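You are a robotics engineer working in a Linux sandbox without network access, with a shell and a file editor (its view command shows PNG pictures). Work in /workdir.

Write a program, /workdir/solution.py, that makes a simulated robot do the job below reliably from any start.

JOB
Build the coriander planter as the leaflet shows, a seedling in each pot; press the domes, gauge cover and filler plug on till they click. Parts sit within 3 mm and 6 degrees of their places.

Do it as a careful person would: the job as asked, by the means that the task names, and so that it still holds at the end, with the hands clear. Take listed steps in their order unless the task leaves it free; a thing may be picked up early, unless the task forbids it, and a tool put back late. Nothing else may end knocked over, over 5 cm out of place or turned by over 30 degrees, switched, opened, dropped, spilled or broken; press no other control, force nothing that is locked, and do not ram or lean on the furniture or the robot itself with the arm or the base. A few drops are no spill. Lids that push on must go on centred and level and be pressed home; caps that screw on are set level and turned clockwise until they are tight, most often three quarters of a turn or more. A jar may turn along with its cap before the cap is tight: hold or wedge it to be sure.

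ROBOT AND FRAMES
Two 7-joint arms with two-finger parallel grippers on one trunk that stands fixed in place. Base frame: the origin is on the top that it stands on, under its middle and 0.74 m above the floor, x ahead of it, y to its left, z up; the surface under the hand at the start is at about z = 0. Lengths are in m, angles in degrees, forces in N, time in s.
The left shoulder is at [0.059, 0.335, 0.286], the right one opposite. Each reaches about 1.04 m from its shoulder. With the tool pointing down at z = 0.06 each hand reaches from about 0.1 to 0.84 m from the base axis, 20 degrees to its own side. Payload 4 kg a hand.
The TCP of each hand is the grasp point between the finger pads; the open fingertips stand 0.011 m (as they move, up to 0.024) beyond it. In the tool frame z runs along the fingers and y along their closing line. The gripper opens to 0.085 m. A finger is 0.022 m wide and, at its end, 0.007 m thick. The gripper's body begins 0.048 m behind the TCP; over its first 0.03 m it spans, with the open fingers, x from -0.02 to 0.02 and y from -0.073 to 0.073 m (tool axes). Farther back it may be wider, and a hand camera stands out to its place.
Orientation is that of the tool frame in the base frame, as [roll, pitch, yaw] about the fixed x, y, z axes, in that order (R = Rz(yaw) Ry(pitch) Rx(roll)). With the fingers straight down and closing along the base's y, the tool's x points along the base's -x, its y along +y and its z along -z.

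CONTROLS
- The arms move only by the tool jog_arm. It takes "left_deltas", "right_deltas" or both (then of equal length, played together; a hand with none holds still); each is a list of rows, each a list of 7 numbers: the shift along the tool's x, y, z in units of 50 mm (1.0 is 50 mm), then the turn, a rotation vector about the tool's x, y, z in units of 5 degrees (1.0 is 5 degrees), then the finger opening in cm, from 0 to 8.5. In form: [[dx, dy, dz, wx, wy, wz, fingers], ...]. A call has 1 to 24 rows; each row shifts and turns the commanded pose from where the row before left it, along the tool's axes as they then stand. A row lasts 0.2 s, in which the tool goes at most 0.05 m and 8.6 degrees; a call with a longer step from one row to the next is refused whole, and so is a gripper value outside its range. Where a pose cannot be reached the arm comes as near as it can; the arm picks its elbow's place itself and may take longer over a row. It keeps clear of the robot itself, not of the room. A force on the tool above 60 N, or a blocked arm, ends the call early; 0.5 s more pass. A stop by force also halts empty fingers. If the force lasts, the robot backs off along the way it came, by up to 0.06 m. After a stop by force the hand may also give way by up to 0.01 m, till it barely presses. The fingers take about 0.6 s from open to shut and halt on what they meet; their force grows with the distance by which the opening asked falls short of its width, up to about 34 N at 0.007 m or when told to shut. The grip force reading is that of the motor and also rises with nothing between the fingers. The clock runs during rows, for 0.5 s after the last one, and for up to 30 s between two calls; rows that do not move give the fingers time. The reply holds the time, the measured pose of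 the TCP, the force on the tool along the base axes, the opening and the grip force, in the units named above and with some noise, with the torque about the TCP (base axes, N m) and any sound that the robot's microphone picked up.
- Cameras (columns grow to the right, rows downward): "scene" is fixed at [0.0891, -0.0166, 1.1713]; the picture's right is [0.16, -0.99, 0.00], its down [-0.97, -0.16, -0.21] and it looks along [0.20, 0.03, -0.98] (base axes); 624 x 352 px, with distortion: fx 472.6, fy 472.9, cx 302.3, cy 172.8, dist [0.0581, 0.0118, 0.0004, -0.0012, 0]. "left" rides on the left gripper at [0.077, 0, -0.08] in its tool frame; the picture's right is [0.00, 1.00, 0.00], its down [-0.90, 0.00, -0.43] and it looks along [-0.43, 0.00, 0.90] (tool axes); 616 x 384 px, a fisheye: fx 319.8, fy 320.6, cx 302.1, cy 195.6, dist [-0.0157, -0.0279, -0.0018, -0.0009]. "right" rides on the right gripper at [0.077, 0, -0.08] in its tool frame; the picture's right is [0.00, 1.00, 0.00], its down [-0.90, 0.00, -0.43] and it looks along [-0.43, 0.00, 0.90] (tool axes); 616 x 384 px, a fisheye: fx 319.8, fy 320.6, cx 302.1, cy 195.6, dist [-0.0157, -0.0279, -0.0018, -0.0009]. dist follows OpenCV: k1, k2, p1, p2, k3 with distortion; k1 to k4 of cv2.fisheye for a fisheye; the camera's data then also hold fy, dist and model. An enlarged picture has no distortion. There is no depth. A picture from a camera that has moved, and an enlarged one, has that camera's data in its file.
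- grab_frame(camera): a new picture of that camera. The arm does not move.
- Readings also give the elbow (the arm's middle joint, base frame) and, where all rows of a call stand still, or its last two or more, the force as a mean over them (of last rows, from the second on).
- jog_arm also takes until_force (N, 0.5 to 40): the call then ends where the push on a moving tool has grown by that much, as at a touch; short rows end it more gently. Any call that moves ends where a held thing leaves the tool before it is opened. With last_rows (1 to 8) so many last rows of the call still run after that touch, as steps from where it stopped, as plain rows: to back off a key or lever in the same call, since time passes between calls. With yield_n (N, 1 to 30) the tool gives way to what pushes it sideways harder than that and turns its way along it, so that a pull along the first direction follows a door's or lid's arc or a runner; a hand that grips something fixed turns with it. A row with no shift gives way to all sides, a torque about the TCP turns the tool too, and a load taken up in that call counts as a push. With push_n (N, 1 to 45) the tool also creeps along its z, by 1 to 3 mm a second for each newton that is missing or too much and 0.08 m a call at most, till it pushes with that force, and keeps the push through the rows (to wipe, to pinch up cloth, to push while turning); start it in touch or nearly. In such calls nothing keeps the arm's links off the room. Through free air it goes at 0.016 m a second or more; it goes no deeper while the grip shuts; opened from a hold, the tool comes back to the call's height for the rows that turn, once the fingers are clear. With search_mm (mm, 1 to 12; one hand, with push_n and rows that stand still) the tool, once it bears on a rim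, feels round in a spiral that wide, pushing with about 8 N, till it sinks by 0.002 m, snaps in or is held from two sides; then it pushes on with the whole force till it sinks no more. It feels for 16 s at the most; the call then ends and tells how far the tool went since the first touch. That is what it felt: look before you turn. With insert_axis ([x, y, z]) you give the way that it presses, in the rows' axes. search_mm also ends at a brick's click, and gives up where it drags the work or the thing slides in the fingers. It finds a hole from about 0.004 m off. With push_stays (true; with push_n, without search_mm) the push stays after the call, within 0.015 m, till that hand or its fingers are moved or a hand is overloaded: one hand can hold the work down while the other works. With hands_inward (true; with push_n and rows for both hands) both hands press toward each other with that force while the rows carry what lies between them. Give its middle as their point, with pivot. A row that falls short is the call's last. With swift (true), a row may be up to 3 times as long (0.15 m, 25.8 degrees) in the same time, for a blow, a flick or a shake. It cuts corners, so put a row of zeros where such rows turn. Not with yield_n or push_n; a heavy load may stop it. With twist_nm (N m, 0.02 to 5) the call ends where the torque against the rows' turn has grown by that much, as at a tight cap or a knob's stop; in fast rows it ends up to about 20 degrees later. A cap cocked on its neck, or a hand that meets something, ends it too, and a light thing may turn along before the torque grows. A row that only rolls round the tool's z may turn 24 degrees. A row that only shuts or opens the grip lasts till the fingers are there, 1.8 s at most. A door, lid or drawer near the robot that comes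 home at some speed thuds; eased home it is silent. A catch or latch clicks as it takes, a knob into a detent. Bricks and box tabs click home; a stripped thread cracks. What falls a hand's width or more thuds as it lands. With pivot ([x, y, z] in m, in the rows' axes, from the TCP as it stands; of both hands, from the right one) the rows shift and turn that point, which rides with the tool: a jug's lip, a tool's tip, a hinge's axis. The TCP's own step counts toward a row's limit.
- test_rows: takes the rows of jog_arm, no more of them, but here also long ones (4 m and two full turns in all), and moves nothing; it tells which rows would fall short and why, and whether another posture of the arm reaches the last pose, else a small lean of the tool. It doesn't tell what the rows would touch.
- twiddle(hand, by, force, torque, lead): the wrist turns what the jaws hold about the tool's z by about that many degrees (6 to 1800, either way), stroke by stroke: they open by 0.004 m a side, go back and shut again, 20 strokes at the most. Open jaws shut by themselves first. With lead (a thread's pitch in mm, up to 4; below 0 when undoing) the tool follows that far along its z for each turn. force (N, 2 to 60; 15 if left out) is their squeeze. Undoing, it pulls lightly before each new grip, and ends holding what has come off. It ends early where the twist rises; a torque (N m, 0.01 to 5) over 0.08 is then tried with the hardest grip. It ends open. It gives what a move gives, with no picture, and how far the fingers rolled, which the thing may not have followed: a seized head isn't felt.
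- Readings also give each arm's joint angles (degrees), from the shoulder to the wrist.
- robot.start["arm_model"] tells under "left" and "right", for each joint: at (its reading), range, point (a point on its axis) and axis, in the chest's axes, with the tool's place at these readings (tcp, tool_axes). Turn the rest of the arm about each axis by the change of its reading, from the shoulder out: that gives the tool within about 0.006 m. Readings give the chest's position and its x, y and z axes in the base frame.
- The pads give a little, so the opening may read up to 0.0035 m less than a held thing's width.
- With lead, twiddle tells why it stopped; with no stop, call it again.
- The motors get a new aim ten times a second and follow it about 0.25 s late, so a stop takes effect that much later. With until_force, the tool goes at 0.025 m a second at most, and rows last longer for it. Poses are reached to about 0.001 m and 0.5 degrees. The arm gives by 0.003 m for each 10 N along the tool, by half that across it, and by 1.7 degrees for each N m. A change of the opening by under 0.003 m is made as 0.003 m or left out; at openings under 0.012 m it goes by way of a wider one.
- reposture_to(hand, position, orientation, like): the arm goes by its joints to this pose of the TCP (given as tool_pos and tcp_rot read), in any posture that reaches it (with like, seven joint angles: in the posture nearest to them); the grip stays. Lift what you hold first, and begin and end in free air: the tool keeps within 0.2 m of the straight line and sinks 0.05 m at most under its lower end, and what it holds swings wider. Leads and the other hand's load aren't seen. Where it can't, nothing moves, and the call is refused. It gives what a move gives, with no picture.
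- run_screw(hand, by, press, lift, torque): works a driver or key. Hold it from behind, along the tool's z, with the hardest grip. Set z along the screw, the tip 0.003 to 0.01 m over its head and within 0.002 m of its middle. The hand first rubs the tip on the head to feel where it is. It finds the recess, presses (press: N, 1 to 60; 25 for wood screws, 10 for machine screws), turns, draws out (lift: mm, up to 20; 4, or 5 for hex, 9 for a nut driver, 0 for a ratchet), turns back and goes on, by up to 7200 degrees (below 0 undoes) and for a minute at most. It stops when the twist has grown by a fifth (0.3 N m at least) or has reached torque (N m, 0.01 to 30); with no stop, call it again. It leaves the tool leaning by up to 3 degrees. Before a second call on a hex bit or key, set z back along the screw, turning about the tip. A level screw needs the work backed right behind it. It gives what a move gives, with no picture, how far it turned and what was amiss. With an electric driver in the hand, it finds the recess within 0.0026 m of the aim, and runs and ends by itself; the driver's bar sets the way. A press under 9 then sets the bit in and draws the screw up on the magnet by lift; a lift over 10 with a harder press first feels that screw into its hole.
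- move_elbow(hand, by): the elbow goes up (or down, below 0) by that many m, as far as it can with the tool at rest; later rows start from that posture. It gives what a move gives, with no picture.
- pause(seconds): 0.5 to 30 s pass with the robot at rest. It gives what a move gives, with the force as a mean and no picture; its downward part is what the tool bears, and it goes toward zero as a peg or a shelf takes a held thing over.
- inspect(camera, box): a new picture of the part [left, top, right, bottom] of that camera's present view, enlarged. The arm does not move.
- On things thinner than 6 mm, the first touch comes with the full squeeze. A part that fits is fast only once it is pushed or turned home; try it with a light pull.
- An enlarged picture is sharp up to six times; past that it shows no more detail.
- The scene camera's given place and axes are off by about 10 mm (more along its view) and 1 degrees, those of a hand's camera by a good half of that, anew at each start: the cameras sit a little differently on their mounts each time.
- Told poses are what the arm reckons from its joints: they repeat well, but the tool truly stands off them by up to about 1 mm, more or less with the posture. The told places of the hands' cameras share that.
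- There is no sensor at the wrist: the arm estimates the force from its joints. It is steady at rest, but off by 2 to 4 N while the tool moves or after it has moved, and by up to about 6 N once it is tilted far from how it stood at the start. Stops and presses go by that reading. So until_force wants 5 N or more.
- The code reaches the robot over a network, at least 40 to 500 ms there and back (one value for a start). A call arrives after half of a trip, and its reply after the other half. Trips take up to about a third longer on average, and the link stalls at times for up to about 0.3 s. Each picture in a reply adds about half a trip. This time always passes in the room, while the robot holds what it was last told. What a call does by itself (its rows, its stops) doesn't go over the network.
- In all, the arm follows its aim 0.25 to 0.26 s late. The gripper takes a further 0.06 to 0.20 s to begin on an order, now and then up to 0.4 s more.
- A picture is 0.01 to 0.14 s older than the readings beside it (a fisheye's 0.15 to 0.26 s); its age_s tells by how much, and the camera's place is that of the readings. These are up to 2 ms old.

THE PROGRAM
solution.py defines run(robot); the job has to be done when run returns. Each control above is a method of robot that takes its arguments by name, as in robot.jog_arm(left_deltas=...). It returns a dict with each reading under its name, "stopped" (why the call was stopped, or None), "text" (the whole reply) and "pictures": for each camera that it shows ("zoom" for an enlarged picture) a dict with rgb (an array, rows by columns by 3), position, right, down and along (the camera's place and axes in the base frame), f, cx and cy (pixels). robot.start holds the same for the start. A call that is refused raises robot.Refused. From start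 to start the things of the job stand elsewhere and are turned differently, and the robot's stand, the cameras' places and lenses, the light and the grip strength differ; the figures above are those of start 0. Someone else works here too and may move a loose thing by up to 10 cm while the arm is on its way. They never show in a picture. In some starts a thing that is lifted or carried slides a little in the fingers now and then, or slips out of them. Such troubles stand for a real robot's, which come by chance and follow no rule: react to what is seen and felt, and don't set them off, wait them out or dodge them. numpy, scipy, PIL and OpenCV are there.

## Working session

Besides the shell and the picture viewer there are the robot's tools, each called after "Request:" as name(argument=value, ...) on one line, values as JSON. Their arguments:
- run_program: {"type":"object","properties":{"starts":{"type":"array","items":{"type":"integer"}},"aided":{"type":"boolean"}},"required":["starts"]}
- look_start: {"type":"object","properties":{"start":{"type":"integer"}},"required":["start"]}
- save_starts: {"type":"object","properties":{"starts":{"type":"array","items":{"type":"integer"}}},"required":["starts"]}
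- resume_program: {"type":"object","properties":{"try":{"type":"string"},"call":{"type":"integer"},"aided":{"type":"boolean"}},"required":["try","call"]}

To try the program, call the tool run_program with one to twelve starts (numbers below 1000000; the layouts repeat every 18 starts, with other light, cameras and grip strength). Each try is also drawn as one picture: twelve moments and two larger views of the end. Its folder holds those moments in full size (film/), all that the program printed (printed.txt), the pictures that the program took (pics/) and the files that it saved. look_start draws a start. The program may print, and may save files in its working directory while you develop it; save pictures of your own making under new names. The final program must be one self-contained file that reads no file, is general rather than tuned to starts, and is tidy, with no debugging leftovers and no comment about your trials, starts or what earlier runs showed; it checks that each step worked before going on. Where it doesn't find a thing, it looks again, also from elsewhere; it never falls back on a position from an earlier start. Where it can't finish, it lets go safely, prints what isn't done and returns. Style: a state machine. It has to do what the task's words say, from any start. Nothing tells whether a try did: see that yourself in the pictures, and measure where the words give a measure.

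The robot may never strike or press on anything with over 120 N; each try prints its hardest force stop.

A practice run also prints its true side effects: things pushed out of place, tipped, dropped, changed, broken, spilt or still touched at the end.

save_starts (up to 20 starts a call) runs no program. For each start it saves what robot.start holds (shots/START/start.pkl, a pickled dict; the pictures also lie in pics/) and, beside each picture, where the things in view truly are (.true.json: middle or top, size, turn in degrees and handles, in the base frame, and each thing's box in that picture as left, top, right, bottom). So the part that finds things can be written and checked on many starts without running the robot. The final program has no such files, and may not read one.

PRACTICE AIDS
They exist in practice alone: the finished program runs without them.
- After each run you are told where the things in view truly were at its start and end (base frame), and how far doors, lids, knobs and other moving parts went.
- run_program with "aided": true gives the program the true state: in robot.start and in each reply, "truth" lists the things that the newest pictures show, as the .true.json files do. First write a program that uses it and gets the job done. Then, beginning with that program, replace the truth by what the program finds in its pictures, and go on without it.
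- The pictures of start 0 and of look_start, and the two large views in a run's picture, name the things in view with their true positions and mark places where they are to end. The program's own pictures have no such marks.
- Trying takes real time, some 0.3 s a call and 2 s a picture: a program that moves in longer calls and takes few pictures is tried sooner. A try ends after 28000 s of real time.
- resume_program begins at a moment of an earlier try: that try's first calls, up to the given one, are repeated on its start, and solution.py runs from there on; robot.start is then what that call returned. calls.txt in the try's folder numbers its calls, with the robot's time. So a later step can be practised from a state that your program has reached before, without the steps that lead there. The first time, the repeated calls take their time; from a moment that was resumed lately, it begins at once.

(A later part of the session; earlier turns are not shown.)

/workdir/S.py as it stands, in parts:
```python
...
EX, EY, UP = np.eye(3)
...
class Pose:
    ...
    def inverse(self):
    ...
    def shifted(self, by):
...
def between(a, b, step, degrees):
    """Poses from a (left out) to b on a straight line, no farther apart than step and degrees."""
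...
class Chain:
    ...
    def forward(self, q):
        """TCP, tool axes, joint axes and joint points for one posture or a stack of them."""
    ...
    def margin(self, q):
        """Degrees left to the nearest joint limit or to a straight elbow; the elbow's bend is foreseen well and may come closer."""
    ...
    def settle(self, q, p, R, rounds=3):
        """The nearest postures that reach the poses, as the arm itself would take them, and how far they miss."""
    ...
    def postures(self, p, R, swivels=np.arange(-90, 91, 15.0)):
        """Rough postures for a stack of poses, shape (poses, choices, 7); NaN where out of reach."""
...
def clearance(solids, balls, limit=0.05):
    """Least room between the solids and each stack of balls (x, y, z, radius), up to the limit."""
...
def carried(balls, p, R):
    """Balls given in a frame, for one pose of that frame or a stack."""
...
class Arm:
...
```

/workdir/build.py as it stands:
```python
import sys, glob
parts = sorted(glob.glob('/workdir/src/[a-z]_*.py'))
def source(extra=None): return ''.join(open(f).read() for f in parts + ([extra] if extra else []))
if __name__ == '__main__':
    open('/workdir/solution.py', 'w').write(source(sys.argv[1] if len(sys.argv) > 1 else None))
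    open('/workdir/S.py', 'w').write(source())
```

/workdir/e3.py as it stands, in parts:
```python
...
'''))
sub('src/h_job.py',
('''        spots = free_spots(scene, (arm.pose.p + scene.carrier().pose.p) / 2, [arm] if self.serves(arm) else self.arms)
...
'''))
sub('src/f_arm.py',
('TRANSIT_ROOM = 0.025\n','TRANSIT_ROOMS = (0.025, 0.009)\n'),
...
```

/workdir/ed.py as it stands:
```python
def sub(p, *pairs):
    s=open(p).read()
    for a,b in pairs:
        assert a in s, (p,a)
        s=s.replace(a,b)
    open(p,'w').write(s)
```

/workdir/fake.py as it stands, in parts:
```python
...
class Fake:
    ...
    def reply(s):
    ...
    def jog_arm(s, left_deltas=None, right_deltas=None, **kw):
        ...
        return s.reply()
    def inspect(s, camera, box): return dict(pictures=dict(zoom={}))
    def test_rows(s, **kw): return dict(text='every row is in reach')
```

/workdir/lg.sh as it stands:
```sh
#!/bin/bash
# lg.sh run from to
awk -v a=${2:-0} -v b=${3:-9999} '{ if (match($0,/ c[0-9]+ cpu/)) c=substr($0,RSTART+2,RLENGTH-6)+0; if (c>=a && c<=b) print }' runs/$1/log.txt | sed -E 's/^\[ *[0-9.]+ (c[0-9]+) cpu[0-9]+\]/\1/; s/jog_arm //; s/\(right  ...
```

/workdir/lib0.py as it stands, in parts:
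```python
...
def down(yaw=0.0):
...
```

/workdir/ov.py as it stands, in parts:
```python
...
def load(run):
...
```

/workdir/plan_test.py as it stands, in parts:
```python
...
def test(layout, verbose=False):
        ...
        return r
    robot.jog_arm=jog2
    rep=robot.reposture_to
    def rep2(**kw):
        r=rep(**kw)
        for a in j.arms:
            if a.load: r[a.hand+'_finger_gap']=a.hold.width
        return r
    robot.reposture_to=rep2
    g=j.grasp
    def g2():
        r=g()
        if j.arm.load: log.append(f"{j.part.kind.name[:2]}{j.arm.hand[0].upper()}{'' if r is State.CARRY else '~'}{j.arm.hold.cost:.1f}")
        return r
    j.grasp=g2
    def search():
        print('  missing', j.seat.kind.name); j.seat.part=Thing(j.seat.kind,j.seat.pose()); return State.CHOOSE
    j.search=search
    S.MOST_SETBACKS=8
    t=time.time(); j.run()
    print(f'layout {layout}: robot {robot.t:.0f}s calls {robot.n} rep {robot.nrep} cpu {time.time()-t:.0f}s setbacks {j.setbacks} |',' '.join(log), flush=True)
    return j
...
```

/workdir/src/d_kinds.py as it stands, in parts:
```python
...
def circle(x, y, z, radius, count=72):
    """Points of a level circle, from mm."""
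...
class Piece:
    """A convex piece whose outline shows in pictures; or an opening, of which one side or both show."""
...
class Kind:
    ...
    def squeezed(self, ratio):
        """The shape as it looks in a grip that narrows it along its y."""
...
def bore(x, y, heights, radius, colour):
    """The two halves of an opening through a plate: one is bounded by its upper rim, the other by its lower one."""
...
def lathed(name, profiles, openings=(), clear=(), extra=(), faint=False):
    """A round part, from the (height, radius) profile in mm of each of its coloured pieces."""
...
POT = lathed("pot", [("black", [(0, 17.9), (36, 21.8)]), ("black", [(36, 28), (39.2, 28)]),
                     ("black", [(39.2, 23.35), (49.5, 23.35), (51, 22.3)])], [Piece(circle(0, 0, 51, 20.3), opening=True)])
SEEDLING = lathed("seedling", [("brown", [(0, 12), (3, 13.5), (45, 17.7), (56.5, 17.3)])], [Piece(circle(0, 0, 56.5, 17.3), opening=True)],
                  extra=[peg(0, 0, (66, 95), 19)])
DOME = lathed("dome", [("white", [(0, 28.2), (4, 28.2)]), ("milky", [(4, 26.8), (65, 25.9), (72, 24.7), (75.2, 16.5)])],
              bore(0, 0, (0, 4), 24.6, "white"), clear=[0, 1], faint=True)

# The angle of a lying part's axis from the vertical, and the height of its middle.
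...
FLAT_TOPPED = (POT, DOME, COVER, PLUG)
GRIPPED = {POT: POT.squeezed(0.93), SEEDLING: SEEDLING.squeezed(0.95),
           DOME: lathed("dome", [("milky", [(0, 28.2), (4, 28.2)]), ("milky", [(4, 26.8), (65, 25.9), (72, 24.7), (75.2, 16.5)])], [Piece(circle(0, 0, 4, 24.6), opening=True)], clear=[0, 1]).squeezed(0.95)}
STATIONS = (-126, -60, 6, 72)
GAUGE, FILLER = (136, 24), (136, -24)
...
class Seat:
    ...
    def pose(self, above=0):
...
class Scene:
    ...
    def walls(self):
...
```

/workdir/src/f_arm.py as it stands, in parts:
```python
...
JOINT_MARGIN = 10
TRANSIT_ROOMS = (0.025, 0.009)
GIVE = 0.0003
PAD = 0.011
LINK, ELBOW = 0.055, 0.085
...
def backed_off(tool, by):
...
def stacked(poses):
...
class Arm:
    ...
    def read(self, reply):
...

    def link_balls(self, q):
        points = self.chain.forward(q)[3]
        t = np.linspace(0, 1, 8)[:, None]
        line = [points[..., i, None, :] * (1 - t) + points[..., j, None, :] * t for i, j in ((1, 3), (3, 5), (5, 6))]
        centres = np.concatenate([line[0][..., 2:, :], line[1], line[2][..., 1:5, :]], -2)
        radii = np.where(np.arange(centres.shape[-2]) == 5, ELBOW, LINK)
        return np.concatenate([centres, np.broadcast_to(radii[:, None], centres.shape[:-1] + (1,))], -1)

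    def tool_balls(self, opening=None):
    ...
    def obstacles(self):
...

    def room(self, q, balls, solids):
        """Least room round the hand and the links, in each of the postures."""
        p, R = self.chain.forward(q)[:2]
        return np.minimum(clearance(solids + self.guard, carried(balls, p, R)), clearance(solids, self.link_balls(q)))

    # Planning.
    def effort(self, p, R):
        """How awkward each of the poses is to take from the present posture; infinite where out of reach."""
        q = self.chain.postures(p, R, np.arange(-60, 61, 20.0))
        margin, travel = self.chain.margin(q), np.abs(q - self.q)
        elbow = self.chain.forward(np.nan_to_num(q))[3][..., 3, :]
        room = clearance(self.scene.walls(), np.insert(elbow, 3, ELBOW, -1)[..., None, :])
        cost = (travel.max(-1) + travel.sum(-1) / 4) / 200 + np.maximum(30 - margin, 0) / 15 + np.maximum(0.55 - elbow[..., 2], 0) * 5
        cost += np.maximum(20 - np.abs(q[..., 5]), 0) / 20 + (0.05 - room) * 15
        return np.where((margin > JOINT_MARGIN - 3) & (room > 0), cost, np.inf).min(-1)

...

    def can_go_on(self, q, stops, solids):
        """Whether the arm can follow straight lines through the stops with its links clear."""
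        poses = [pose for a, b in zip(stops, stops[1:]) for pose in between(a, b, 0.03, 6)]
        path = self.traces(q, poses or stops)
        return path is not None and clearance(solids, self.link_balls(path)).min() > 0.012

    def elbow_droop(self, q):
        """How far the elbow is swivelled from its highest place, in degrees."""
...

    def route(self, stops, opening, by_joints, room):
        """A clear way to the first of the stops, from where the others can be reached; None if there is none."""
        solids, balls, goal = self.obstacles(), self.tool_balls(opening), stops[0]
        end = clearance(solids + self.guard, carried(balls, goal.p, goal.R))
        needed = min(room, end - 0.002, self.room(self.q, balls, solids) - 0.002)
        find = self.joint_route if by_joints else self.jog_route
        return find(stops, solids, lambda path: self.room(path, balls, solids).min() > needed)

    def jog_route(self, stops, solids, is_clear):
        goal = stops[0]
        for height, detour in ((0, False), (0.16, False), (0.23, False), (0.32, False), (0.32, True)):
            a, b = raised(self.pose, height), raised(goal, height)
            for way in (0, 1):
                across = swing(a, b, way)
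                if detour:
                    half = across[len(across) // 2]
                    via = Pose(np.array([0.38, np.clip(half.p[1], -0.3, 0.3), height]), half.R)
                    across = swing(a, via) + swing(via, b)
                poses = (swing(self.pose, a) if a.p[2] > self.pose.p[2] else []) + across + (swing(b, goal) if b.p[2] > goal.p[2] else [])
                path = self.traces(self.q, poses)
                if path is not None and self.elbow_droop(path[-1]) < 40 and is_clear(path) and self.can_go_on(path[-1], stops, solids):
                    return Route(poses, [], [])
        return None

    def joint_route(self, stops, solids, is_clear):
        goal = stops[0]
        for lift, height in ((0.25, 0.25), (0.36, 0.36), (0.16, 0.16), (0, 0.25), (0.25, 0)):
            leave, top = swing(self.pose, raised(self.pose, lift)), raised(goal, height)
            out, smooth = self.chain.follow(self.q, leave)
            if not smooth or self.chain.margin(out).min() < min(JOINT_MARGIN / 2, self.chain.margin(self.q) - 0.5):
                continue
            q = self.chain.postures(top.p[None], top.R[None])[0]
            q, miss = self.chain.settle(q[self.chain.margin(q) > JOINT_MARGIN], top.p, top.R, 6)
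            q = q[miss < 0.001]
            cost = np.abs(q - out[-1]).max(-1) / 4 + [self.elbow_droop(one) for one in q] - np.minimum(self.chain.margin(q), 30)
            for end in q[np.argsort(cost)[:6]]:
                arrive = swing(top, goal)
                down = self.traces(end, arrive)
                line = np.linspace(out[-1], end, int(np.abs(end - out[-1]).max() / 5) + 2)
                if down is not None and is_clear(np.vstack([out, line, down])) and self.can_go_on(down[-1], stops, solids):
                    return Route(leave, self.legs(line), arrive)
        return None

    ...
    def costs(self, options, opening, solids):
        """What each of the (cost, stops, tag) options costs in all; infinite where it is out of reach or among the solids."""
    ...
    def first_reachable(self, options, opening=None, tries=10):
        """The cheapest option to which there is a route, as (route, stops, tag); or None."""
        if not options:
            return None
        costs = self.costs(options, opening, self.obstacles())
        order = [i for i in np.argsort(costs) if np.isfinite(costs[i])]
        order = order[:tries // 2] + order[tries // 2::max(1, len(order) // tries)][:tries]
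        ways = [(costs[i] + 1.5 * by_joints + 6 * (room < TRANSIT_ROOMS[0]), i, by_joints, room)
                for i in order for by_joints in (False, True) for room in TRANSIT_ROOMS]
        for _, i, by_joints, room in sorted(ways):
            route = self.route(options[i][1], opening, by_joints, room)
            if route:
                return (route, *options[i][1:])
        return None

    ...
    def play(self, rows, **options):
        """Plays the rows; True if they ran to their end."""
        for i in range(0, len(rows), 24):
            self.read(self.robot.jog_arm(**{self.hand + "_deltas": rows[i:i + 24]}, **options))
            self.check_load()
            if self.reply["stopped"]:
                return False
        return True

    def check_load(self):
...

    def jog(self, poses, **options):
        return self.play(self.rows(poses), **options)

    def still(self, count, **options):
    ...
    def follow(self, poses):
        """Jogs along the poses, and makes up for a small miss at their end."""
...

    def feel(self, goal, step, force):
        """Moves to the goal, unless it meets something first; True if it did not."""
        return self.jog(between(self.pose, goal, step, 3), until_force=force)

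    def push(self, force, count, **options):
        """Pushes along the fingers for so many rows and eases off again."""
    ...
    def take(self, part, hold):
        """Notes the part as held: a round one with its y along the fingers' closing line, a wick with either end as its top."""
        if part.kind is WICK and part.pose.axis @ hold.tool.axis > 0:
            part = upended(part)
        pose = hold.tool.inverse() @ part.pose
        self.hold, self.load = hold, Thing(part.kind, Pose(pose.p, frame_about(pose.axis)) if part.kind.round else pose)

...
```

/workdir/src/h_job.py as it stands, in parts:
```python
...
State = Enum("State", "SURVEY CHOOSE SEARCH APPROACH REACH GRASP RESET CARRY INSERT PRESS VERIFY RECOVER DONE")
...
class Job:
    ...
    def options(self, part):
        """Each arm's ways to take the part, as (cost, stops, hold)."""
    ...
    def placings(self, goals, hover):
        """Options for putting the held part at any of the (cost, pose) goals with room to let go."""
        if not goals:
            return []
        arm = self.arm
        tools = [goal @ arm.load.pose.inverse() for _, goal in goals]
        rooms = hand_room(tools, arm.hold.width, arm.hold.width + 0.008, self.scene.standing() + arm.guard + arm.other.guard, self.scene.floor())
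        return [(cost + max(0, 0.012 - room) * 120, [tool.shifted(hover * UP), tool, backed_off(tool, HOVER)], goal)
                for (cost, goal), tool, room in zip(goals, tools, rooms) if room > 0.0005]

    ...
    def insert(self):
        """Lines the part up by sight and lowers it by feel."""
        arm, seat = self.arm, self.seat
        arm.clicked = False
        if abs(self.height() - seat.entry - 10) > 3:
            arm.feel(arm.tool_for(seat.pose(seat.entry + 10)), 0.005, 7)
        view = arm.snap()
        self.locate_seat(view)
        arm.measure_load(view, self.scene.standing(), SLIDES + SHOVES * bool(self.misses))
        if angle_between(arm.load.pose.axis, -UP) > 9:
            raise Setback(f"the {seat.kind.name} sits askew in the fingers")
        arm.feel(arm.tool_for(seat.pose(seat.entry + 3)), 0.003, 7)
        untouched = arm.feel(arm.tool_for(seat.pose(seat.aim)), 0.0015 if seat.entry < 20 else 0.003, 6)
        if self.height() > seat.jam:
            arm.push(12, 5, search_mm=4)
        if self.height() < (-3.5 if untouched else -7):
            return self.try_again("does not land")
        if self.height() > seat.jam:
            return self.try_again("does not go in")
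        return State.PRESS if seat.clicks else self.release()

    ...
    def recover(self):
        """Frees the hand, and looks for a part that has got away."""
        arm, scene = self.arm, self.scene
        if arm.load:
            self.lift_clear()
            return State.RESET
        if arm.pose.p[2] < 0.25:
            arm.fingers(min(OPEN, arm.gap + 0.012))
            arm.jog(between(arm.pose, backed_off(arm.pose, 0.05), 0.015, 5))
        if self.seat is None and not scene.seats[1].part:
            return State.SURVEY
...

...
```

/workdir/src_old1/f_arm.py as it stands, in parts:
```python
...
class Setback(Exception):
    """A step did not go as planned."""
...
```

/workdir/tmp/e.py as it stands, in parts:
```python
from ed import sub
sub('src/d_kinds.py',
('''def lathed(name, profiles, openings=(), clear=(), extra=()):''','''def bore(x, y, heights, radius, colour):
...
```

```bash
cd /workdir && W=260 ./lg.sh 022_start77 600 630; echo; W=260 ./lg.sh 022_start100 690 706; echo;  W=260 ./lg.sh 022_start74 98 110; echo; W=260 ./lg.sh 022_start88 648 663
```

```text
c600 APPROACH right dome@[442, -248, 39] ax[0.97, 0.23, -0.01] b0.78
c604 REACH right dome@[441, -248, 37] ax[0.97, 0.22, -0.1] b0.62
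c605 elbow off [-3.7, 22.1, -4.3] room 42.9 [21.2, 51.9, 16.7, 74.6, -9.2, 88.2, 9.6]
c605 GRASP right 
c606 aim dome@[438, -249, 39] ax[-0.97, -0.22, 0.11] b0.62 all 0.57 close 0.50/1.1 REPLAN
c606 REACH right dome@[438, -249, 39] ax[-0.97, -0.22, 0.11] b0.62
c608 GRASP right 
c609 aim dome@[438, -249, 39] ax[-0.97, -0.24, 0.09] b0.62 all 0.53 close 0.37/1.1 
c612 {'until_force': 9} [425.4, -259.1, 51.6] F [-1.8, -0.2, 0.7] gap 0.0688 
c613 shut 52.4 31.4
c614 held dome@[438, -249, 39] ax[-0.97, -0.24, 0.09] b0.62 gap 52.4 w 53.0 open 69.0 cost 5.5 tilt 36 slant 63 foot [-40.7, 0.0, 35.4] ax [ 0.891 0. -0.454]
c614 RESET right 
c615 REFUSED reposture_to it found no way there; nothing moved {'position': [0.506, -0.442, 0.263], 'orientation': [-144.714, -21.76, -71.407], 'like': [87.809, -7.566, 103.247, 129.828, 9.762, 8.141, -55.314]} [[-47.0, -2.2, -19.3, 55.5, -3.2, 66.8, 62.0], [2
c616 reposture_to {'hand': 'right'} [406.5, -382.4, 193.7] F [-0.2, 0.2, 1.0] gap 0.0524 
c616 REFUSED reposture_to it found no way there; nothing moved {'position': [0.506, -0.442, 0.263], 'orientation': [-144.714, -21.76, -71.407], 'like': [87.809, -7.566, 103.247, 129.828, 9.762, 8.141, -55.314]} [[-47.0, -2.2, -19.3, 55.5, -3.2, 66.8, 62.0], [5
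c617 reposture_to {'hand': 'right'} [448.8, -430.6, 232.3] F [-1.1, -0.6, -0.5] gap 0.0524 
c618 reposture_to {'hand': 'right'} [506.1, -441.9, 263.2] F [-0.5, -0.6, 0.0] gap 0.0524 
c619 reposture_to {'hand': 'right'} [591.9, -310.3, 258.2] F [0.9, 0.5, 0.3] gap 0.0524 the right upper arm leant on something, up to 59 N | stopped : the arm was blocked (upper arm on something outside)
c619 SETBACK reset the right arm took another posture than planned
c619 RECOVER right 
c620 {} [591.0, -309.1, 271.2] F [0.7, 0.6, -1.1] gap 0.0524 the right upper arm leant on something, up to 60 N | stopped in row 1 : the arm was blocked (upper arm on something outside)
c620 RESET right 
c621 {} [448.4, 15.3, 114.6] F [-1.4, -0.4, 0.3] gap 0.0524 the right upper arm leant on something, up to 8 N
c621 elbow off [4.1, -19.4, -14.5] room 60.3 [159.3, -58.6, 138.5, 126.7, 68.9, -29.8, 11.2]
c622 in hand foot [-48.4, 0.3, 35.8] ax [ 0.945 0. -0.328] b0.44 22 28 16 23 22
c623 {'until_force': 7} [446.4, 8.5, 78.0] F [-2.1, -1.2, 0.2] gap 0.0524 
c624 {'until_force': 5} [446.5, 8.3, 69.7] F [-2.5, 0.1, 2.2] gap 0.0524 stopped in row 12 : touch
c624 let go [449.8, 26.1, 12.3] rel seat [115.5, 160.5, -77.4] 
c626 {} [429.2, -28.9, 88.3] F [-0.2, -0.4, 0.5] gap 0.0632 the right upper arm leant on something, up to 60 N | stopped in row 6 : the arm was blocked (upper arm on something outside)
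c626 elbow off [21.1, 39.6, 5.5] room -10.3 [150.1, -69.6, 142.4, 128.3, 82.1, -36.3, 16.1]
c626 SETBACK reset the right arm stopped on its way (stopped in row 6 : the arm was blocked (upper arm on something outside); the commanded pose is now the measured one)
c626 RECOVER right 
c628 {} [415.8, -42.2, 96.5] F [-0.2, -1.0, 1.1] gap 0.0751 the right upper arm leant on something, up to 63 N | stopped in row 4 : the arm was blocked (upper arm on something outside)
c628 CHOOSE right 
c629 APPROACH left dome@[450, 26, 50] ax[0.0, 0.0, 1.0] b1.00

c692 {'until_force': 9} [321.7, -606.8, 32.8] F [0.9, 1.2, 4.7] gap 0.069 
c693 shut 50.3 24.4
c694 held dome@[308, -606, 26] ax[0.98, -0.19, -0.0] b0.71 gap 50.3 w 53.0 open 69.0 cost 5.0 tilt 31 slant 63 foot [-42.8, 0.0, 31.3] ax [ 0.891 -0. -0.454]
c694 RESET right 
c696 reposture_to {'hand': 'right'} [392.0, -263.1, 250.0] F [1.2, -1.7, 3.6] gap 0.0499 
c697 elbow off [-10.5, -17.7, -9.8] room -2.0 [126.0, -57.1, 146.3, 110.8, -23.9, 60.8, 143.6]
c698 in hand foot [-42.4, -0.1, 30.4] ax [ 0.89 0.002 -0.455] b0.68 
c699 {'until_force': 7} [392.8, -265.4, 73.4] F [1.3, 0.0, 4.8] gap 0.0499 the right upper arm leant on something, up to 42 N
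c700 {'until_force': 5} [393.7, -265.2, 67.6] F [2.2, -2.8, 4.3] gap 0.0499 the right upper arm leant on something, up to 88 N | stopped in row 11 : the arm was blocked (upper arm on something outside)
c700 let go [393.0, -258.8, 15.8] rel seat [169.2, 154.2, -74.5] clicked
c701 {} [393.8, -265.4, 67.3] F [2.4, -2.5, 4.0] gap 0.0624 the right upper arm leant on something, up to 31 N
c702 {} [392.7, -268.1, 73.4] F [-0.6, -0.7, 3.1] gap 0.0624 the right upper arm leant on something, up to 57 N | stopped in row 3 : the arm was blocked (upper arm on something outside)
c702 elbow off [32.0, 15.6, -12.2] room -11.7 [127.2, -61.9, 147.7, 109.0, -21.1, 57.7, 145.1]
c702 SETBACK reset the right arm stopped on its way (stopped in row 3 : the arm was blocked (upper arm on something outside); the commanded pose is now the measured one)
c702 RECOVER right 
c704 {} [396.5, -289.3, 89.5] F [0.2, -0.4, 1.9] gap 0.0745 the right upper arm leant on something, up to 56 N | stopped in row 4 : the arm was blocked
c704 CHOOSE right 
c704 APPROACH right dome@[390, -255, 50] ax[0.0, -0.0, 1.0] b1.00

c98 {'until_force': 9} [295.3, -374.2, 48.4] F [1.8, -1.4, 1.5] gap 0.028 
c99 shut 11.9 40.6
c100 held wick@[292, -371, 30] ax[0.0, 0.0, 1.0] b0.87 gap 11.9 w 12.0 open 28.0 cost 4.9 tilt 20 slant 20 foot [-8.2, -0.0, 36.1] ax [ 0.342 0. -0.94 ]
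c100 RESET right 
c102 in hand foot [-12.8, -0.4, 40.3] ax [ 0.476 0.002 -0.879] b0.69 90 1 3 3 7
c103 {'until_force': 7} [506.8, -454.8, 49.8] F [0.3, 0.5, 1.4] gap 0.0119 
c104 {'until_force': 5} [506.0, -455.0, 37.3] F [-0.5, 0.4, 1.9] gap 0.0119 
c104 let go [509.5, -448.2, -4.3] rel seat [407.2, 267.8, -22.3] 
c106 {} [492.9, -469.6, 80.1] F [-0.1, 0.6, 0.8] gap 0.0231 the right forearm leant on something, up to 45 N | stopped in row 5 : the arm was blocked
c106 elbow off [10.3, -5.7, -9.3] room -14.3 [-43.0, 40.3, -9.5, 104.9, -32.9, 43.6, 122.1]
c106 SETBACK reset the right arm stopped on its way (stopped in row 5 : the arm was blocked; the commanded pose is now the measured one)
c106 RECOVER right 
c108 {} [482.6, -461.4, 98.7] F [0.3, 0.5, 0.2] gap 0.0353 the right forearm leant on something, up to 47 N | stopped in row 4 : the arm was blocked (forearm on something outside)
c108 CHOOSE right 
c108 APPROACH right wick@[510, -448, 18] ax[0.0, 0.0, 1.0] b1.00

c650 {'until_force': 9} [569.4, -250.2, 37.0] F [-2.3, -0.8, -0.4] gap 0.0689 
c651 shut 52.4 30.4
c652 held dome@[562, -237, 31] ax[0.58, -0.81, -0.13] b0.80 gap 52.4 w 53.0 open 69.0 cost 5.3 tilt 37 slant 63 foot [-42.8, 0.0, 31.3] ax [ 0.891 0. -0.454]
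c652 RESET right 
c654 elbow off [-3.5, -65.1, -42.9] room -21.8 [-29.5, 63.5, -46.2, 107.2, -36.7, 38.2, 132.2]
c655 in hand foot [-41.6, 0.2, 32.1] ax [ 0.89 -0. -0.456] b0.73 
c656 {'until_force': 7} [451.6, -60.7, 70.7] F [-2.4, -0.7, -1.9] gap 0.0524 
c657 {'until_force': 5} [451.6, -60.9, 64.5] F [-2.3, -0.3, -1.3] gap 0.0524 the right upper arm leant on something, up to 9 N | stopped in row 12 : touch
c657 let go [450.4, -51.4, 12.8] rel seat [63.2, 161.0, -77.1] clicked
c659 {} [447.3, -65.3, 71.8] F [-3.0, -0.3, -2.5] gap 0.0641 the right upper arm leant on something, up to 53 N | stopped in row 3 : the arm was blocked (upper arm on something outside)
c659 elbow off [32.0, 23.8, -31.4] room -28.3 [-29.2, 69.2, -44.4, 105.6, -33.5, 37.3, 134.5]
c659 SETBACK reset the right arm stopped on its way (stopped in row 3 : the arm was blocked (upper arm on something outside); the commanded pose is now the measured one)
c659 RECOVER right 
c661 {} [440.9, -68.3, 77.1] F [-3.1, 0.0, -2.5] gap 0.0759 the right upper arm leant on something, up to 62 N | stopped in row 3 : the arm was blocked (upper arm on something outside)
c661 CHOOSE right 
c661 APPROACH right dome@[450, -51, 50] ax[0.0, -0.0, 1.0] b1.00
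c662 {} [455.7, -113.3, 209.8] F [-2.0, 0.0, -0.3] gap 0.0848 the right upper arm leant on something, up to 12 N
```

```bash
cd /workdir && sed -n 1,5p runs/022_start77/calls.txt | cut -c1-400; ls runs/022_start77 | grep -v "^o" | head -20; ls *.py | tr '\n' ' '
```

```text
1 4.6 s jog_arm
2 7.7 s jog_arm
3 8.0 s inspect
4 10.5 s jog_arm
5 10.8 s inspect
calls.txt
film
film.png
log.txt
pics
printed.txt
scene038.pkl
solution.py
start.pkl
views.pkl
S.py S_old1.py build.py cal1.py crop.py dims.py dome_stats.py dome_stats2.py e1.py e2.py e3.py ed.py explore1.py fake.py ih.py inhand.py kin0.py ld.py lib0.py m1.py m2.py m3.py m4.py mont.py off.py ov.py plan_test.py room.py rp.py slips.py solution.py sv.py t1.py t10.py t11.py t12.py t13.py t14.py t15.py t16.py t17.py t18.py t19.py t2.py t20.py t21.py t22.py t23.py t24.py t25.py t26.py t27.py t28.py t3.py t30.py t31.py t32.py t33.py t34.py t35.py t36.py t37.py t38.py t39.py t4.py t40.py t41.py t42.py t43.py t44.py t45.py t46.py t47.py t48.py t49.py t5.py t50.py t51.py t52.py t53.py t54.py t55.py t56.py t57.py t58.py t59.py t6.py t60.py t61.py t62.py t63.py t7.py t8.py t9.py top.py x_debug.py x_probe.py x_survey.py 
```

```bash
cd /workdir && grep -ho "heard[^|]*" runs/02[012]*/log.txt | sort | uniq -c | sort -rn | head; grep -h "heard" runs/02[012]*/log.txt | grep -i "snap\|click" | sed -E 's/.*jog_arm (\{[^}]*\}).*/\1/' | sort | uniq -c
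```

```text
    135 heard: snap
     26 heard: snap 
      3 heard: thud 
     11 {'push_n': 12, 'search_mm': 4}
    148 {'push_n': 28}
      2 {'push_n': 40}
```

```bash
cd /workdir && cp -r src src_old7 && cat > e4.py <<'EOF'
from ed import sub
sub('src/f_arm.py',
('''TRANSIT_ROOMS = (0.025, 0.009)
''','''# The room to keep round the hand, and how far the elbow may stray from its foreseen place: on an easy way, and on a tight one.
EASY, TIGHT = (0.025, 0.035), (0.009, 0.0)
'''),
('''    def link_balls(self, q):
        points = self.chain.forward(q)[3]
        t = np.linspace(0, 1, 8)[:, None]
        line = [points[..., i, None, :] * (1 - t) + points[..., j, None, :] * t for i, j in ((1, 3), (3, 5), (5, 6))]
        centres = np.concatenate([line[0][..., 2:, :], line[1], line[2][..., 1:5, :]], -2)
        radii = np.where(np.arange(centres.shape[-2]) == 5, ELBOW, LINK)
''','''    def link_balls(self, q, stray=0.0):
        points = self.chain.forward(q)[3]
        t = np.linspace(0, 1, 8)[:, None]
        line = [points[..., i, None, :] * (1 - t) + points[..., j, None, :] * t for i, j in ((1, 3), (3, 5), (5, 6))]
        centres = np.concatenate([line[0][..., 2:, :], line[1], line[2][..., 1:5, :]], -2)
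        from_elbow = np.abs(np.arange(centres.shape[-2]) - 5)
        radii = np.where(from_elbow, LINK, ELBOW) + stray * np.maximum(1 - from_elbow / 7, 0)
'''),
('''    def room(self, q, balls, solids):
        """Least room round the hand and the links, in each of the postures."""
        p, R = self.chain.forward(q)[:2]
        return np.minimum(clearance(solids + self.guard, carried(balls, p, R)), clearance(solids, self.link_balls(q)))
''','''    def rooms(self, q, balls, solids, stray):
        """Least room round the hand, and round the links, over all of the postures."""
        p, R = self.chain.forward(q)[:2]
        return np.array([clearance(solids + self.guard, carried(balls, p, R)).min(), clearance(solids, self.link_balls(q, stray)).min()])

    def wall_room(self, q):
        return clearance(self.scene.walls(), self.link_balls(q), 0.15).min()
'''),
('''        room = clearance(self.scene.walls(), np.insert(elbow, 3, ELBOW, -1)[..., None, :])
''','''        room = clearance(self.scene.walls(), np.insert(elbow, 3, ELBOW, -1)[..., None, :], 0.07)
'''),
('(0.05 - room) * 15','(0.07 - room) * 15'),
('''    def can_go_on(self, q, stops, solids):''','''    def can_go_on(self, q, stops, solids, stray=0.0):'''),
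('''clearance(solids, self.link_balls(path)).min() > 0.012''','''clearance(solids, self.link_balls(path, stray)).min() > 0.012'''),
('''    def route(self, stops, opening, by_joints, room):
        """A clear way to the first of the stops, from where the others can be reached; None if there is none."""
        solids, balls, goal = self.obstacles(), self.tool_balls(opening), stops[0]
        end = clearance(solids + self.guard, carried(balls, goal.p, goal.R))
        needed = min(room, end - 0.002, self.room(self.q, balls, solids) - 0.002)
        find = self.joint_route if by_joints else self.jog_route
        return find(stops, solids, lambda path: self.room(path, balls, solids).min() > needed)

    def jog_route(self, stops, solids, is_clear):
        goal = stops[0]
''','''    def route(self, stops, opening, by_joints, room, stray):
        """A clear way to the first of the stops, from where the others can be reached; None if there is none."""
        solids, balls, goal = self.obstacles(), self.tool_balls(opening), stops[0]
        end = clearance(solids + self.guard, carried(balls, goal.p, goal.R))
        needed = np.minimum((min(room, end - 0.002), TIGHT[0]), self.rooms(self.q, balls, solids, stray) - 0.002)

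        def will_do(path):
            return (self.rooms(path, balls, solids, stray) > needed).all() and self.can_go_on(path[-1], stops, solids, stray)

        return (self.joint_route if by_joints else self.jog_route)(goal, will_do)

    def jog_route(self, goal, will_do):
'''),
('''and is_clear(path) and self.can_go_on(path[-1], stops, solids):''','''and will_do(path):'''),
('''    def joint_route(self, stops, solids, is_clear):
        goal = stops[0]
''','''    def joint_route(self, goal, will_do):
'''),
('''            cost = np.abs(q - out[-1]).max(-1) / 4 + [self.elbow_droop(one) for one in q] - np.minimum(self.chain.margin(q), 30)
''','''            cost = np.abs(q - out[-1]).max(-1) / 4 - np.minimum(self.chain.margin(q), 30)
            cost += [self.elbow_droop(one) - 200 * self.wall_room(one) for one in q]
'''),
('''is_clear(np.vstack([out, line, down])) and self.can_go_on(down[-1], stops, solids):''','''will_do(np.vstack([out, line, down])):'''),
('''        ways = [(costs[i] + 1.5 * by_joints + 6 * (room < TRANSIT_ROOMS[0]), i, by_joints, room)
                for i in order for by_joints in (False, True) for room in TRANSIT_ROOMS]
        for _, i, by_joints, room in sorted(ways):
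            route = self.route(options[i][1], opening, by_joints, room)
''','''        ways = [(costs[i] + 1.5 * by_joints + 6 * (rooms is TIGHT), i, by_joints, rooms)
                for i in order for by_joints in (False, True) for rooms in (EASY, TIGHT)]
        for _, i, by_joints, rooms in sorted(ways):
            route = self.route(options[i][1], opening, by_joints, *rooms)
'''),
('''        """Plays the rows; True if they ran to their end."""
        for i in range(0, len(rows), 24):
            self.read(self.robot.jog_arm(**{self.hand + "_deltas": rows[i:i + 24]}, **options))
            self.check_load()
            if self.reply["stopped"]:
                return False
        return True
''','''        """Plays the rows; True if they ran to their end."""
        self.read(self.robot.jog_arm(**{self.hand + "_deltas": rows}, **options))
        self.check_load()
        return not self.reply["stopped"]
'''),
('''    def jog(self, poses, **options):
        return self.play(self.rows(poses), **options)
''','''    def room_ahead(self, poses):
        return self.wall_room(self.chain.follow(self.q, poses)[0])

    def keep_off_walls(self, poses):
        """Lifts an elbow that would come near a wall along the poses, and goes no farther if that is not enough."""
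        highest = self.chain.postures(*stacked([self.pose]), np.zeros(1))[0, 0]
        if self.room_ahead(poses) < 0.025 and self.wall_room(highest) > self.wall_room(self.q) + 0.01:
            self.read(self.robot.move_elbow(hand=self.hand, by=0.04))
        if self.room_ahead(poses) < min(-0.002, self.wall_room(self.q) - 0.002):
            raise Setback(f"the {self.hand} arm comes too near a wall")

    def jog(self, poses, **options):
        """Goes along the poses; near a wall by a few at a time, as the arm picks its elbow's place itself. True if it came through."""
        rows = self.rows(poses)
        while rows:
            count = 24 if options or self.room_ahead(poses[:24]) > 0.1 else 5
            self.keep_off_walls(poses[:count])
            if not self.play(rows[:count], **options):
                return False
            rows, poses = rows[count:], poses[count:]
        return True
'''),
('''        pose = hold.tool.inverse() @ part.pose
''','''        pose, self.clicked = hold.tool.inverse() @ part.pose, False
'''),
)
sub('src/h_job.py',
('''        arm.clicked = False
        if abs''','''        if abs'''),
('''            arm.push(12, 5, search_mm=4)
''','''            arm.push(12, 5, search_mm=4)
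        if seat.clicks and arm.clicked:
            return State.PRESS
'''),
('''        arm = self.arm
        arm.jog(between(arm.pose, arm.pose.shifted(UP * np.clip(0.27 - arm.pose.p[2], 0.001, 0.09)), 0.015, 5))
''','''        self.arm.withdraw(UP * np.clip(0.27 - self.arm.pose.p[2], 0.001, 0.09))
'''),
('''            arm.jog(between(arm.pose, backed_off(arm.pose, 0.05), 0.015, 5))
''','''            arm.withdraw(-0.05 * arm.pose.axis)
'''),
)
sub('src/f_arm.py',
('''    def feel(self, goal, step, force):''','''    def withdraw(self, by):
        """Shifts the hand as far as it will go of the given way."""
        with suppress(Setback):
            self.jog(between(self.pose, self.pose.shifted(by), 0.015, 5))

    def feel(self, goal, step, force):'''))
sub('src/d_kinds.py',
('''GRIPPED = {POT: POT.squeezed(0.93), SEEDLING: SEEDLING.squeezed(0.95),
           DOME: lathed("dome", [("milky", [(0, 28.2), (4, 28.2)]), ("milky", [(4, 26.8), (65, 25.9), (72, 24.7), (75.2, 16.5)])], [Piece(circle(0, 0, 4, 24.6), opening=True)], clear=[0, 1]).squeezed(0.95)}
''','''GRIPPED = {POT: POT.squeezed(0.93), SEEDLING: SEEDLING.squeezed(0.95), DOME: NEAR_DOME.squeezed(0.95)}
'''),
('''DOME = lathed("dome", [("white", [(0, 28.2), (4, 28.2)]), ("milky", [(4, 26.8), (65, 25.9), (72, 24.7), (75.2, 16.5)])],
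              bore(0, 0, (0, 4), 24.6, "white"), clear=[0, 1], faint=True)
''','''DOME_RING, DOME_WALL = [(0, 28.2), (4, 28.2)], [(4, 26.8), (65, 25.9), (72, 24.7), (75.2, 16.5)]
DOME = lathed("dome", [("white", DOME_RING), ("milky", DOME_WALL)], bore(0, 0, (0, 4), 24.6, "white"), clear=[0, 1], faint=True)
NEAR_DOME = lathed("dome", [("milky", DOME_RING), ("milky", DOME_WALL)], [Piece(circle(0, 0, 4, 24.6), opening=True)], clear=[0, 1])
'''))
sub('fake.py',
('''    def inspect(s''','''    def move_elbow(s, hand, by):
        ch = s.ch[hand]; q = s.q[hand]; P = ch.pose(q); z0 = ch.forward(q)[3][3][2]; s.nel = getattr(s,'nel',0)+1
        for _ in range(60):
            at, _R, axes, pts = ch.forward(q); J = np.concatenate([np.cross(axes, at-pts), axes], -1)
            n = np.linalg.svd(J.T)[2][-1]; c = [ch.settle(q+k*n, P.p, P.R)[0] for k in (1.5, -1.5)]; z = [ch.forward(x)[3][3][2] for x in c]
            if max(z) < pts[3][2]+1e-4 or pts[3][2] > z0+by: break
            q = c[int(np.argmax(z))]
        s.q[hand] = q; s.t += 2
        return s.reply()
    def inspect(s'''))
sub('plan_test.py', ('''    robot.reposture_to=rep2
''','''    robot.reposture_to=rep2
    me=robot.move_elbow
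    def me2(**kw):
        r=me(**kw)
        for a in j.arms:
            if a.load: r[a.hand+'_finger_gap']=a.hold.width
        return r
    robot.move_elbow=me2
'''), ("rep {robot.nrep}", "rep {robot.nrep} elbow {getattr(robot,'nel',0)}"))
EOF
python3 e4.py && python3 build.py x_debug.py && grep -n "TRANSIT_ROOMS\|\.room(" src/*.py x_debug.py; export OMP_NUM_THREADS=1; (timeout 550 python3 plan_test.py 022_start77 022_start88 022_start86 > tmp/p1.txt 2>&1 & timeout 550 python3 plan_test.py 022_start100 022_start74 022_start78 > tmp/p2.txt 2>&1; wait); cat tmp/p1.txt tmp/p2.txt | cut -c1-420
```

```text
The planter is built.
layout 022_start77: robot 1175s calls 539 rep 5 elbow 0 cpu 122s setbacks 0 | wiL0.0 wiL0.0 wiL~5.0 wiL0.0 wiL~8.0 wiL~5.8 wiL0.0 deL0.0 flR0.0 fiL0.3 gaR~4.7 gaR0.0 poL0.0 poL~4.0 poL0.0 poL~4.3 poL0.0 poL~10.2 poL~4.2 poL0.0 seL0.0 seL0.0 seL0.0 seR~4.5 seL0.0 doR~6.2 doR0.0 doR~5.3 doR0.0 doR~9.2 doR~4.2 doR0.0 doR~10.2 doR~4.3 doR0.0
The planter is built.
layout 022_start88: robot 1173s calls 534 rep 9 elbow 1 cpu 120s setbacks 0 | wiR0.0 wiR0.1 wiR0.0 wiL0.2 deL0.0 flR0.0 fiR~4.2 fiR0.0 gaR~8.0 gaR~4.0 gaR0.0 poL0.0 poL0.0 poL0.0 poL~9.8 poL~4.2 poL0.0 seL0.0 seL0.0 seL~4.0 seL0.0 seL~8.7 seL~4.3 seL0.0 doR~4.7 doR0.0 doR~5.3 doR0.0 doR~5.3 doR0.0 doR~8.1 doL~4.2 doL0.0
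choose: no dome can be taken
choose: no dome can be taken
choose: no dome can be taken
choose: no dome can be taken
choose: no dome can be taken
choose: no dome can be taken
choose: no dome can be taken
choose: no dome can be taken
Not fitted: dome
layout 022_start86: robot 1148s calls 495 rep 28 elbow 0 cpu 125s setbacks 8 | wiR0.0 wiR0.0 wiR0.5 wiL~4.2 wiR~4.0 wiR0.0 deR0.0 flR0.0 fiR0.1 gaR~4.2 gaR0.0 poL0.0 poL0.0 poR0.2 poL~10.2 poL~4.2 poL0.0 seL0.0 seL0.0 seL0.0 seL0.2 doR~4.7 doR0.0 doR~5.6 doR0.0 doR~8.5 doR~4.5 doR0.0
  missing dome
The planter is built.
layout 022_start100: robot 1166s calls 520 rep 8 elbow 2 cpu 112s setbacks 0 | wiR0.0 wiR0.0 wiR~5.4 wiR0.0 wiR~4.5 wiL0.0 deL0.3 flR~4.0 flR0.0 fiR~8.5 fiR~4.5 fiL0.0 gaR~6.7 gaR0.0 poL0.0 poL0.0 poR0.0 poR~9.6 poR~4.2 poR0.0 seL0.0 seL0.0 seR0.0 seL~12.4 seL~4.0 seL0.0 doR~4.0 doR0.0 doR~4.7 doR0.0 doR~4.7 doR0.0
survey: the right arm comes too near a wall
The planter is built.
layout 022_start74: robot 1214s calls 560 rep 8 elbow 1 cpu 140s setbacks 1 | wiR0.0 wiL0.1 wiR~4.3 wiR0.0 wiR~4.4 wiR0.0 deR0.0 flR~4.0 flR0.0 fiR~4.7 fiL0.0 gaR~8.7 gaR~4.2 gaR0.0 poL0.0 poL0.0 poL~4.0 poL0.0 poL~5.9 poL0.0 seL0.0 seL0.0 seR0.0 seR0.0 doR~5.3 doR0.0 doR~6.3 doR0.0 doR~9.3 doR~4.0 doR0.0 doR~11.2 doR~4.0 doR0.0
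survey: the right arm comes too near a wall
The planter is built.
layout 022_start78: robot 1171s calls 511 rep 14 elbow 0 cpu 115s setbacks 1 | wiR0.2 wiL0.4 wiR~4.1 wiR0.0 wiR~4.5 wiR0.0 deR0.0 flR0.0 fiR0.2 gaR~4.0 gaR0.0 poL0.0 poL0.0 poL0.0 poL~4.3 poR0.0 seL0.0 seL~4.0 seL0.0 seL~4.0 seL0.0 seL~8.1 seL~4.0 seL0.0 doR~4.2 doR0.0 doR~4.8 doR0.0 doR~5.0 doR0.0 doR~5.8 doR0.0
```

```bash
cd /workdir && cat > t64.py <<'EOF'
import sys, S, plan_test
from S import *
k=Arm.keep_off_walls
def k2(a,poses):
    try: k(a,poses)
    except Setback:
        path=a.chain.follow(a.q,poses)[0]
        print('now',a.wall_room(a.q),'ahead',[round(a.wall_room(q),3) for q in path], 'board',a.scene.board is not None, a.q, a.pose.p, poses[-1].p)
        B=a.link_balls(path[-1]); print([round(float(clearance(a.scene.walls(),b[None])),3) for b in B]); sys.exit()
Arm.keep_off_walls=k2
plan_test.test(sys.argv[1])
EOF
export OMP_NUM_THREADS=1; timeout 200 python3 t64.py 022_start74; timeout 200 python3 t64.py 022_start78; python3 - <<'EOF'
import pickle,glob,numpy as np
d=pickle.load(open(sorted(glob.glob('/workdir/runs/022_start86/scene*.pkl'))[0],'rb'))
print([(n,p.round(3),R[:,2].round(2),round(b,2)) for n,p,R,b in d['loose'] if n=='dome'], d['board'][0])
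EOF
```

```text
now 0.042880597364864874 ahead [np.float64(0.027), np.float64(0.014), np.float64(0.005), np.float64(-0.001), np.float64(-0.003)] board False [113.7 -16.6 127.4  92.4 -18.7  90.4  52.6] [ 0.40043344 -0.31419472  0.3695633 ] [ 0.45103101 -0.34818639  0.49294118]
[0.05, 0.05, 0.05, 0.05, 0.05, 0.05, 0.05, 0.05, 0.05, 0.05, 0.05, 0.044, 0.02, -0.003, 0.011, 0.025, 0.04, 0.05]
now 0.0427467248724182 ahead [np.float64(0.027), np.float64(0.015), np.float64(0.005), np.float64(-0.001), np.float64(-0.003)] board False [-54.   16.2 -40.1  90.  -21.5  90.6  53.3] [ 0.40082401 -0.31388316  0.36971556] [ 0.45104418 -0.34809415  0.49294118]
[0.05, 0.05, 0.05, 0.05, 0.05, 0.05, 0.05, 0.05, 0.05, 0.05, 0.05, 0.041, 0.019, -0.003, 0.011, 0.025, 0.04, 0.05]
[('dome', array([ 0.545, -0.319,  0.038]), array([-0.87, -0.49, -0.01]), np.float64(0.85)), ('dome', array([ 0.409, -0.248,  0.038]), array([ 0.98, -0.18,  0.  ]), np.float64(0.84)), ('dome', array([ 0.196, -0.399,  0.04 ]), array([-0.98, -0.07, -0.18]), np.float64(0.63)), ('dome', array([0.09 , 0.368, 0.024]), array([-0.12, -0.99,  0.1 ]), np.float64(0.61))] [3.56900657e-01 1.33908981e-02 1.04163382e-06]
```

```bash
cd /workdir && python3 - <<'EOF'
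from ed import sub
sub('src/f_arm.py',
('''        """Least room round the hand, and round the links, over all of the postures."""
        p, R = self.chain.forward(q)[:2]
        return np.array([clearance(solids + self.guard, carried(balls, p, R)).min(), clearance(solids, self.link_balls(q, stray)).min()])
''','''        """Least room over all of the postures: round the hand, round the links, and round the links if the elbow strays."""
        hand = clearance(solids + self.guard, carried(balls, *self.chain.forward(q)[:2]))
        return np.array([hand.min()] + [clearance(solids, self.link_balls(q, by)).min() for by in (0, stray)])
'''),
('''np.minimum((min(room, end - 0.002), TIGHT[0]), self''','''np.minimum((min(room, end - 0.002), room, TIGHT[0]), self'''))
EOF
python3 build.py x_debug.py; grep "dome" runs/022_start86/log.txt | grep "APPROACH\|held\|SETBACK" | cut -c1-150
```

```text
[1098.1 c483 cpu310] APPROACH right dome@[164, -401, 33] ax[0.99, 0.09, 0.12] b0.83
[1127.1 c494 cpu317]     held dome@[164, -401, 34] ax[0.98, 0.09, 0.18] b0.77 gap 52.4 w 53.0 open 69.0 cost 4.0 tilt 34 slant 45 foot [-33.9, 0.0, 43
[1146.2 c501 cpu320] APPROACH right dome@[390, -457, 38] ax[0.0, 0.0, 1.0] b1.00
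[1169.9 c512 cpu324]     held dome@[391, -457, 37] ax[-0.0, -0.0, 1.0] b0.91 gap 51.7 w 53.0 open 69.0 cost 0.0 tilt 0 slant 0 foot [0.0, 0.0, 64.5] a
[1194.9 c527 cpu326] APPROACH right dome@[445, -255, 37] ax[0.98, -0.18, -0.0] b0.87
[1219.5 c538 cpu329]     held dome@[446, -255, 38] ax[0.98, -0.17, 0.0] b0.86 gap 52.4 w 53.0 open 69.0 cost 4.7 tilt 27 slant 63 foot [-42.8, 0.0, 31
[1235.3 c544 cpu332] APPROACH right dome@[450, 3, 50] ax[0.0, 0.0, 1.0] b1.00
[1257.3 c555 cpu336]     held dome@[451, 2, 49] ax[0.0, 0.0, 1.0] b0.92 gap 52.1 w 53.0 open 69.0 cost 0.0 tilt 0 slant 0 foot [0.0, -0.0, 64.5] ax [-
[1287.8 c571 cpu337] APPROACH right dome@[513, -339, 38] ax[-0.86, -0.5, -0.01] b0.82
[1311.9 c582 cpu341]     held dome@[513, -339, 39] ax[-0.87, -0.5, -0.02] b0.81 gap 53.2 w 53.2 open 69.2 cost 10.2 tilt 36 slant 55 foot [16.4, 0.0, 
[1324.7 c588 cpu343] APPROACH right dome@[450, -97, 38] ax[-0.17, -0.98, -0.01] b1.00
[1345.2 c599 cpu347]     held dome@[448, -99, 39] ax[-0.16, -0.99, -0.01] b0.80 gap 52.4 w 53.0 open 69.0 cost 4.0 tilt 46 slant 45 foot [33.9, 0.0, 4
[1365.4 c606 cpu349] APPROACH right dome@[570, -197, 38] ax[-0.0, 0.0, 1.0] b1.00
[1394.7 c618 cpu354]     held dome@[570, -197, 37] ax[-0.0, -0.0, 1.0] b0.82 gap 50.7 w 53.0 open 69.0 cost 0.0 tilt 0 slant 0 foot [-0.0, 0.0, 64.5] 
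[1470.3 c648 cpu360] SETBACK choose no dome can be taken
[1495.9 c658 cpu364] APPROACH right dome@[566, -178, 27] ax[-0.02, -1.0, -0.07] b0.44
[1527.8 c676 cpu373] APPROACH right dome@[172, -235, 34] ax[-0.96, 0.11, -0.27] b0.65
[1559.0 c688 cpu378]     held dome@[173, -235, 34] ax[-0.95, 0.1, -0.29] b0.72 gap 49.6 w 53.0 open 69.0 cost 8.8 tilt 31 slant 135 foot [-33.9, 0.0, 
[1573.9 c694 cpu379] APPROACH right dome@[450, -117, 38] ax[-0.17, 0.98, -0.01] b1.00
[1594.7 c705 cpu382]     held dome@[458, -119, 38] ax[-0.11, 0.99, -0.01] b0.90 gap 52.4 w 53.0 open 69.0 cost 4.2 tilt 36 slant 55 foot [-39.3, 0.0, 
[1608.5 c711 cpu384] APPROACH right dome@[450, -37, 50] ax[0.0, -0.0, 1.0] b1.00
[1628.8 c722 cpu387]     held dome@[450, -38, 49] ax[0.0, 0.0, 1.0] b0.94 gap 51.7 w 53.0 open 69.0 cost 0.0 tilt 0 slant 0 foot [0.0, 0.0, 64.5] ax [
```

```bash
cd /workdir && cat t47.py; export OMP_NUM_THREADS=1; (timeout 560 python3 t47.py c 022_start100 022_start86 022_start77 > tmp/p1.txt 2>&1 & timeout 560 python3 t47.py c 022_start85 022_start78 022_start74 > tmp/p2.txt 2>&1; wait); cat tmp/p1.txt tmp/p2.txt | cut -c1-420
```

```text
"""survey with different sets of views"""
from sv import *
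import sys
mode=sys.argv[1]
for run in sys.argv[2:]:
    job,sc,views=survey_of(run); t=time.time()
    V={'a':views[5:9]+views[14:18],'b':views[:2]+views[5:11]+views[14:18],'c':views}[mode]
    S.SURE=0.36; S.LIKELY=0.36
    take_stock(sc,V,*sc.table_top())
    print(mode,run[4:],f'{time.time()-t:.0f}s',' | '.join(k.name[:4]+' '+' '.join(f'{p.belief*100:.0f}'+('L' if is_lying(p) else '') for p in sc.loose if p.kind is k) for k in LYING),flush=True)
c start100 183s wick 88 88 86 85 | floa 78 | fill 64L | gaug 80L | pot 88 85 81 78L | seed 84 80 79 77L | dome 91L 83L 81L 38L
c start86 143s wick 95 94 94 87L | floa 82 | fill 75 | gaug 65L | pot 88 85 85 80L | seed 83 82 82 77 | dome 84L 83L 77L
c start77 134s wick 97 96 89L 83 | floa 81 | fill 77 | gaug 83L | pot 94 84L 81L 78 | seed 87L 81 80 74 | dome 89L 80L 79L 76L 48L
c start85 147s wick 86 73 72 71 | floa 57 | fill 67 | gaug 92L 51L | pot 91 88L 86 80L | seed 94L 93L 88 77 | dome 84L 81L 81L 62L 38L
c start78 155s wick 93 82 81 64 | floa 76 | fill 67 | gaug 81L 40 37L | pot 87 81 78L 75 | seed 78L 77L 77L 66 | dome 92L 86L 76L 67L
c start74 142s wick 81 79 68 61 | floa 80 | fill 68 | gaug 83L | pot 86L 75 71 70L | seed 79 78 75 71 | dome 82L 78L 73L 62L 36L
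```

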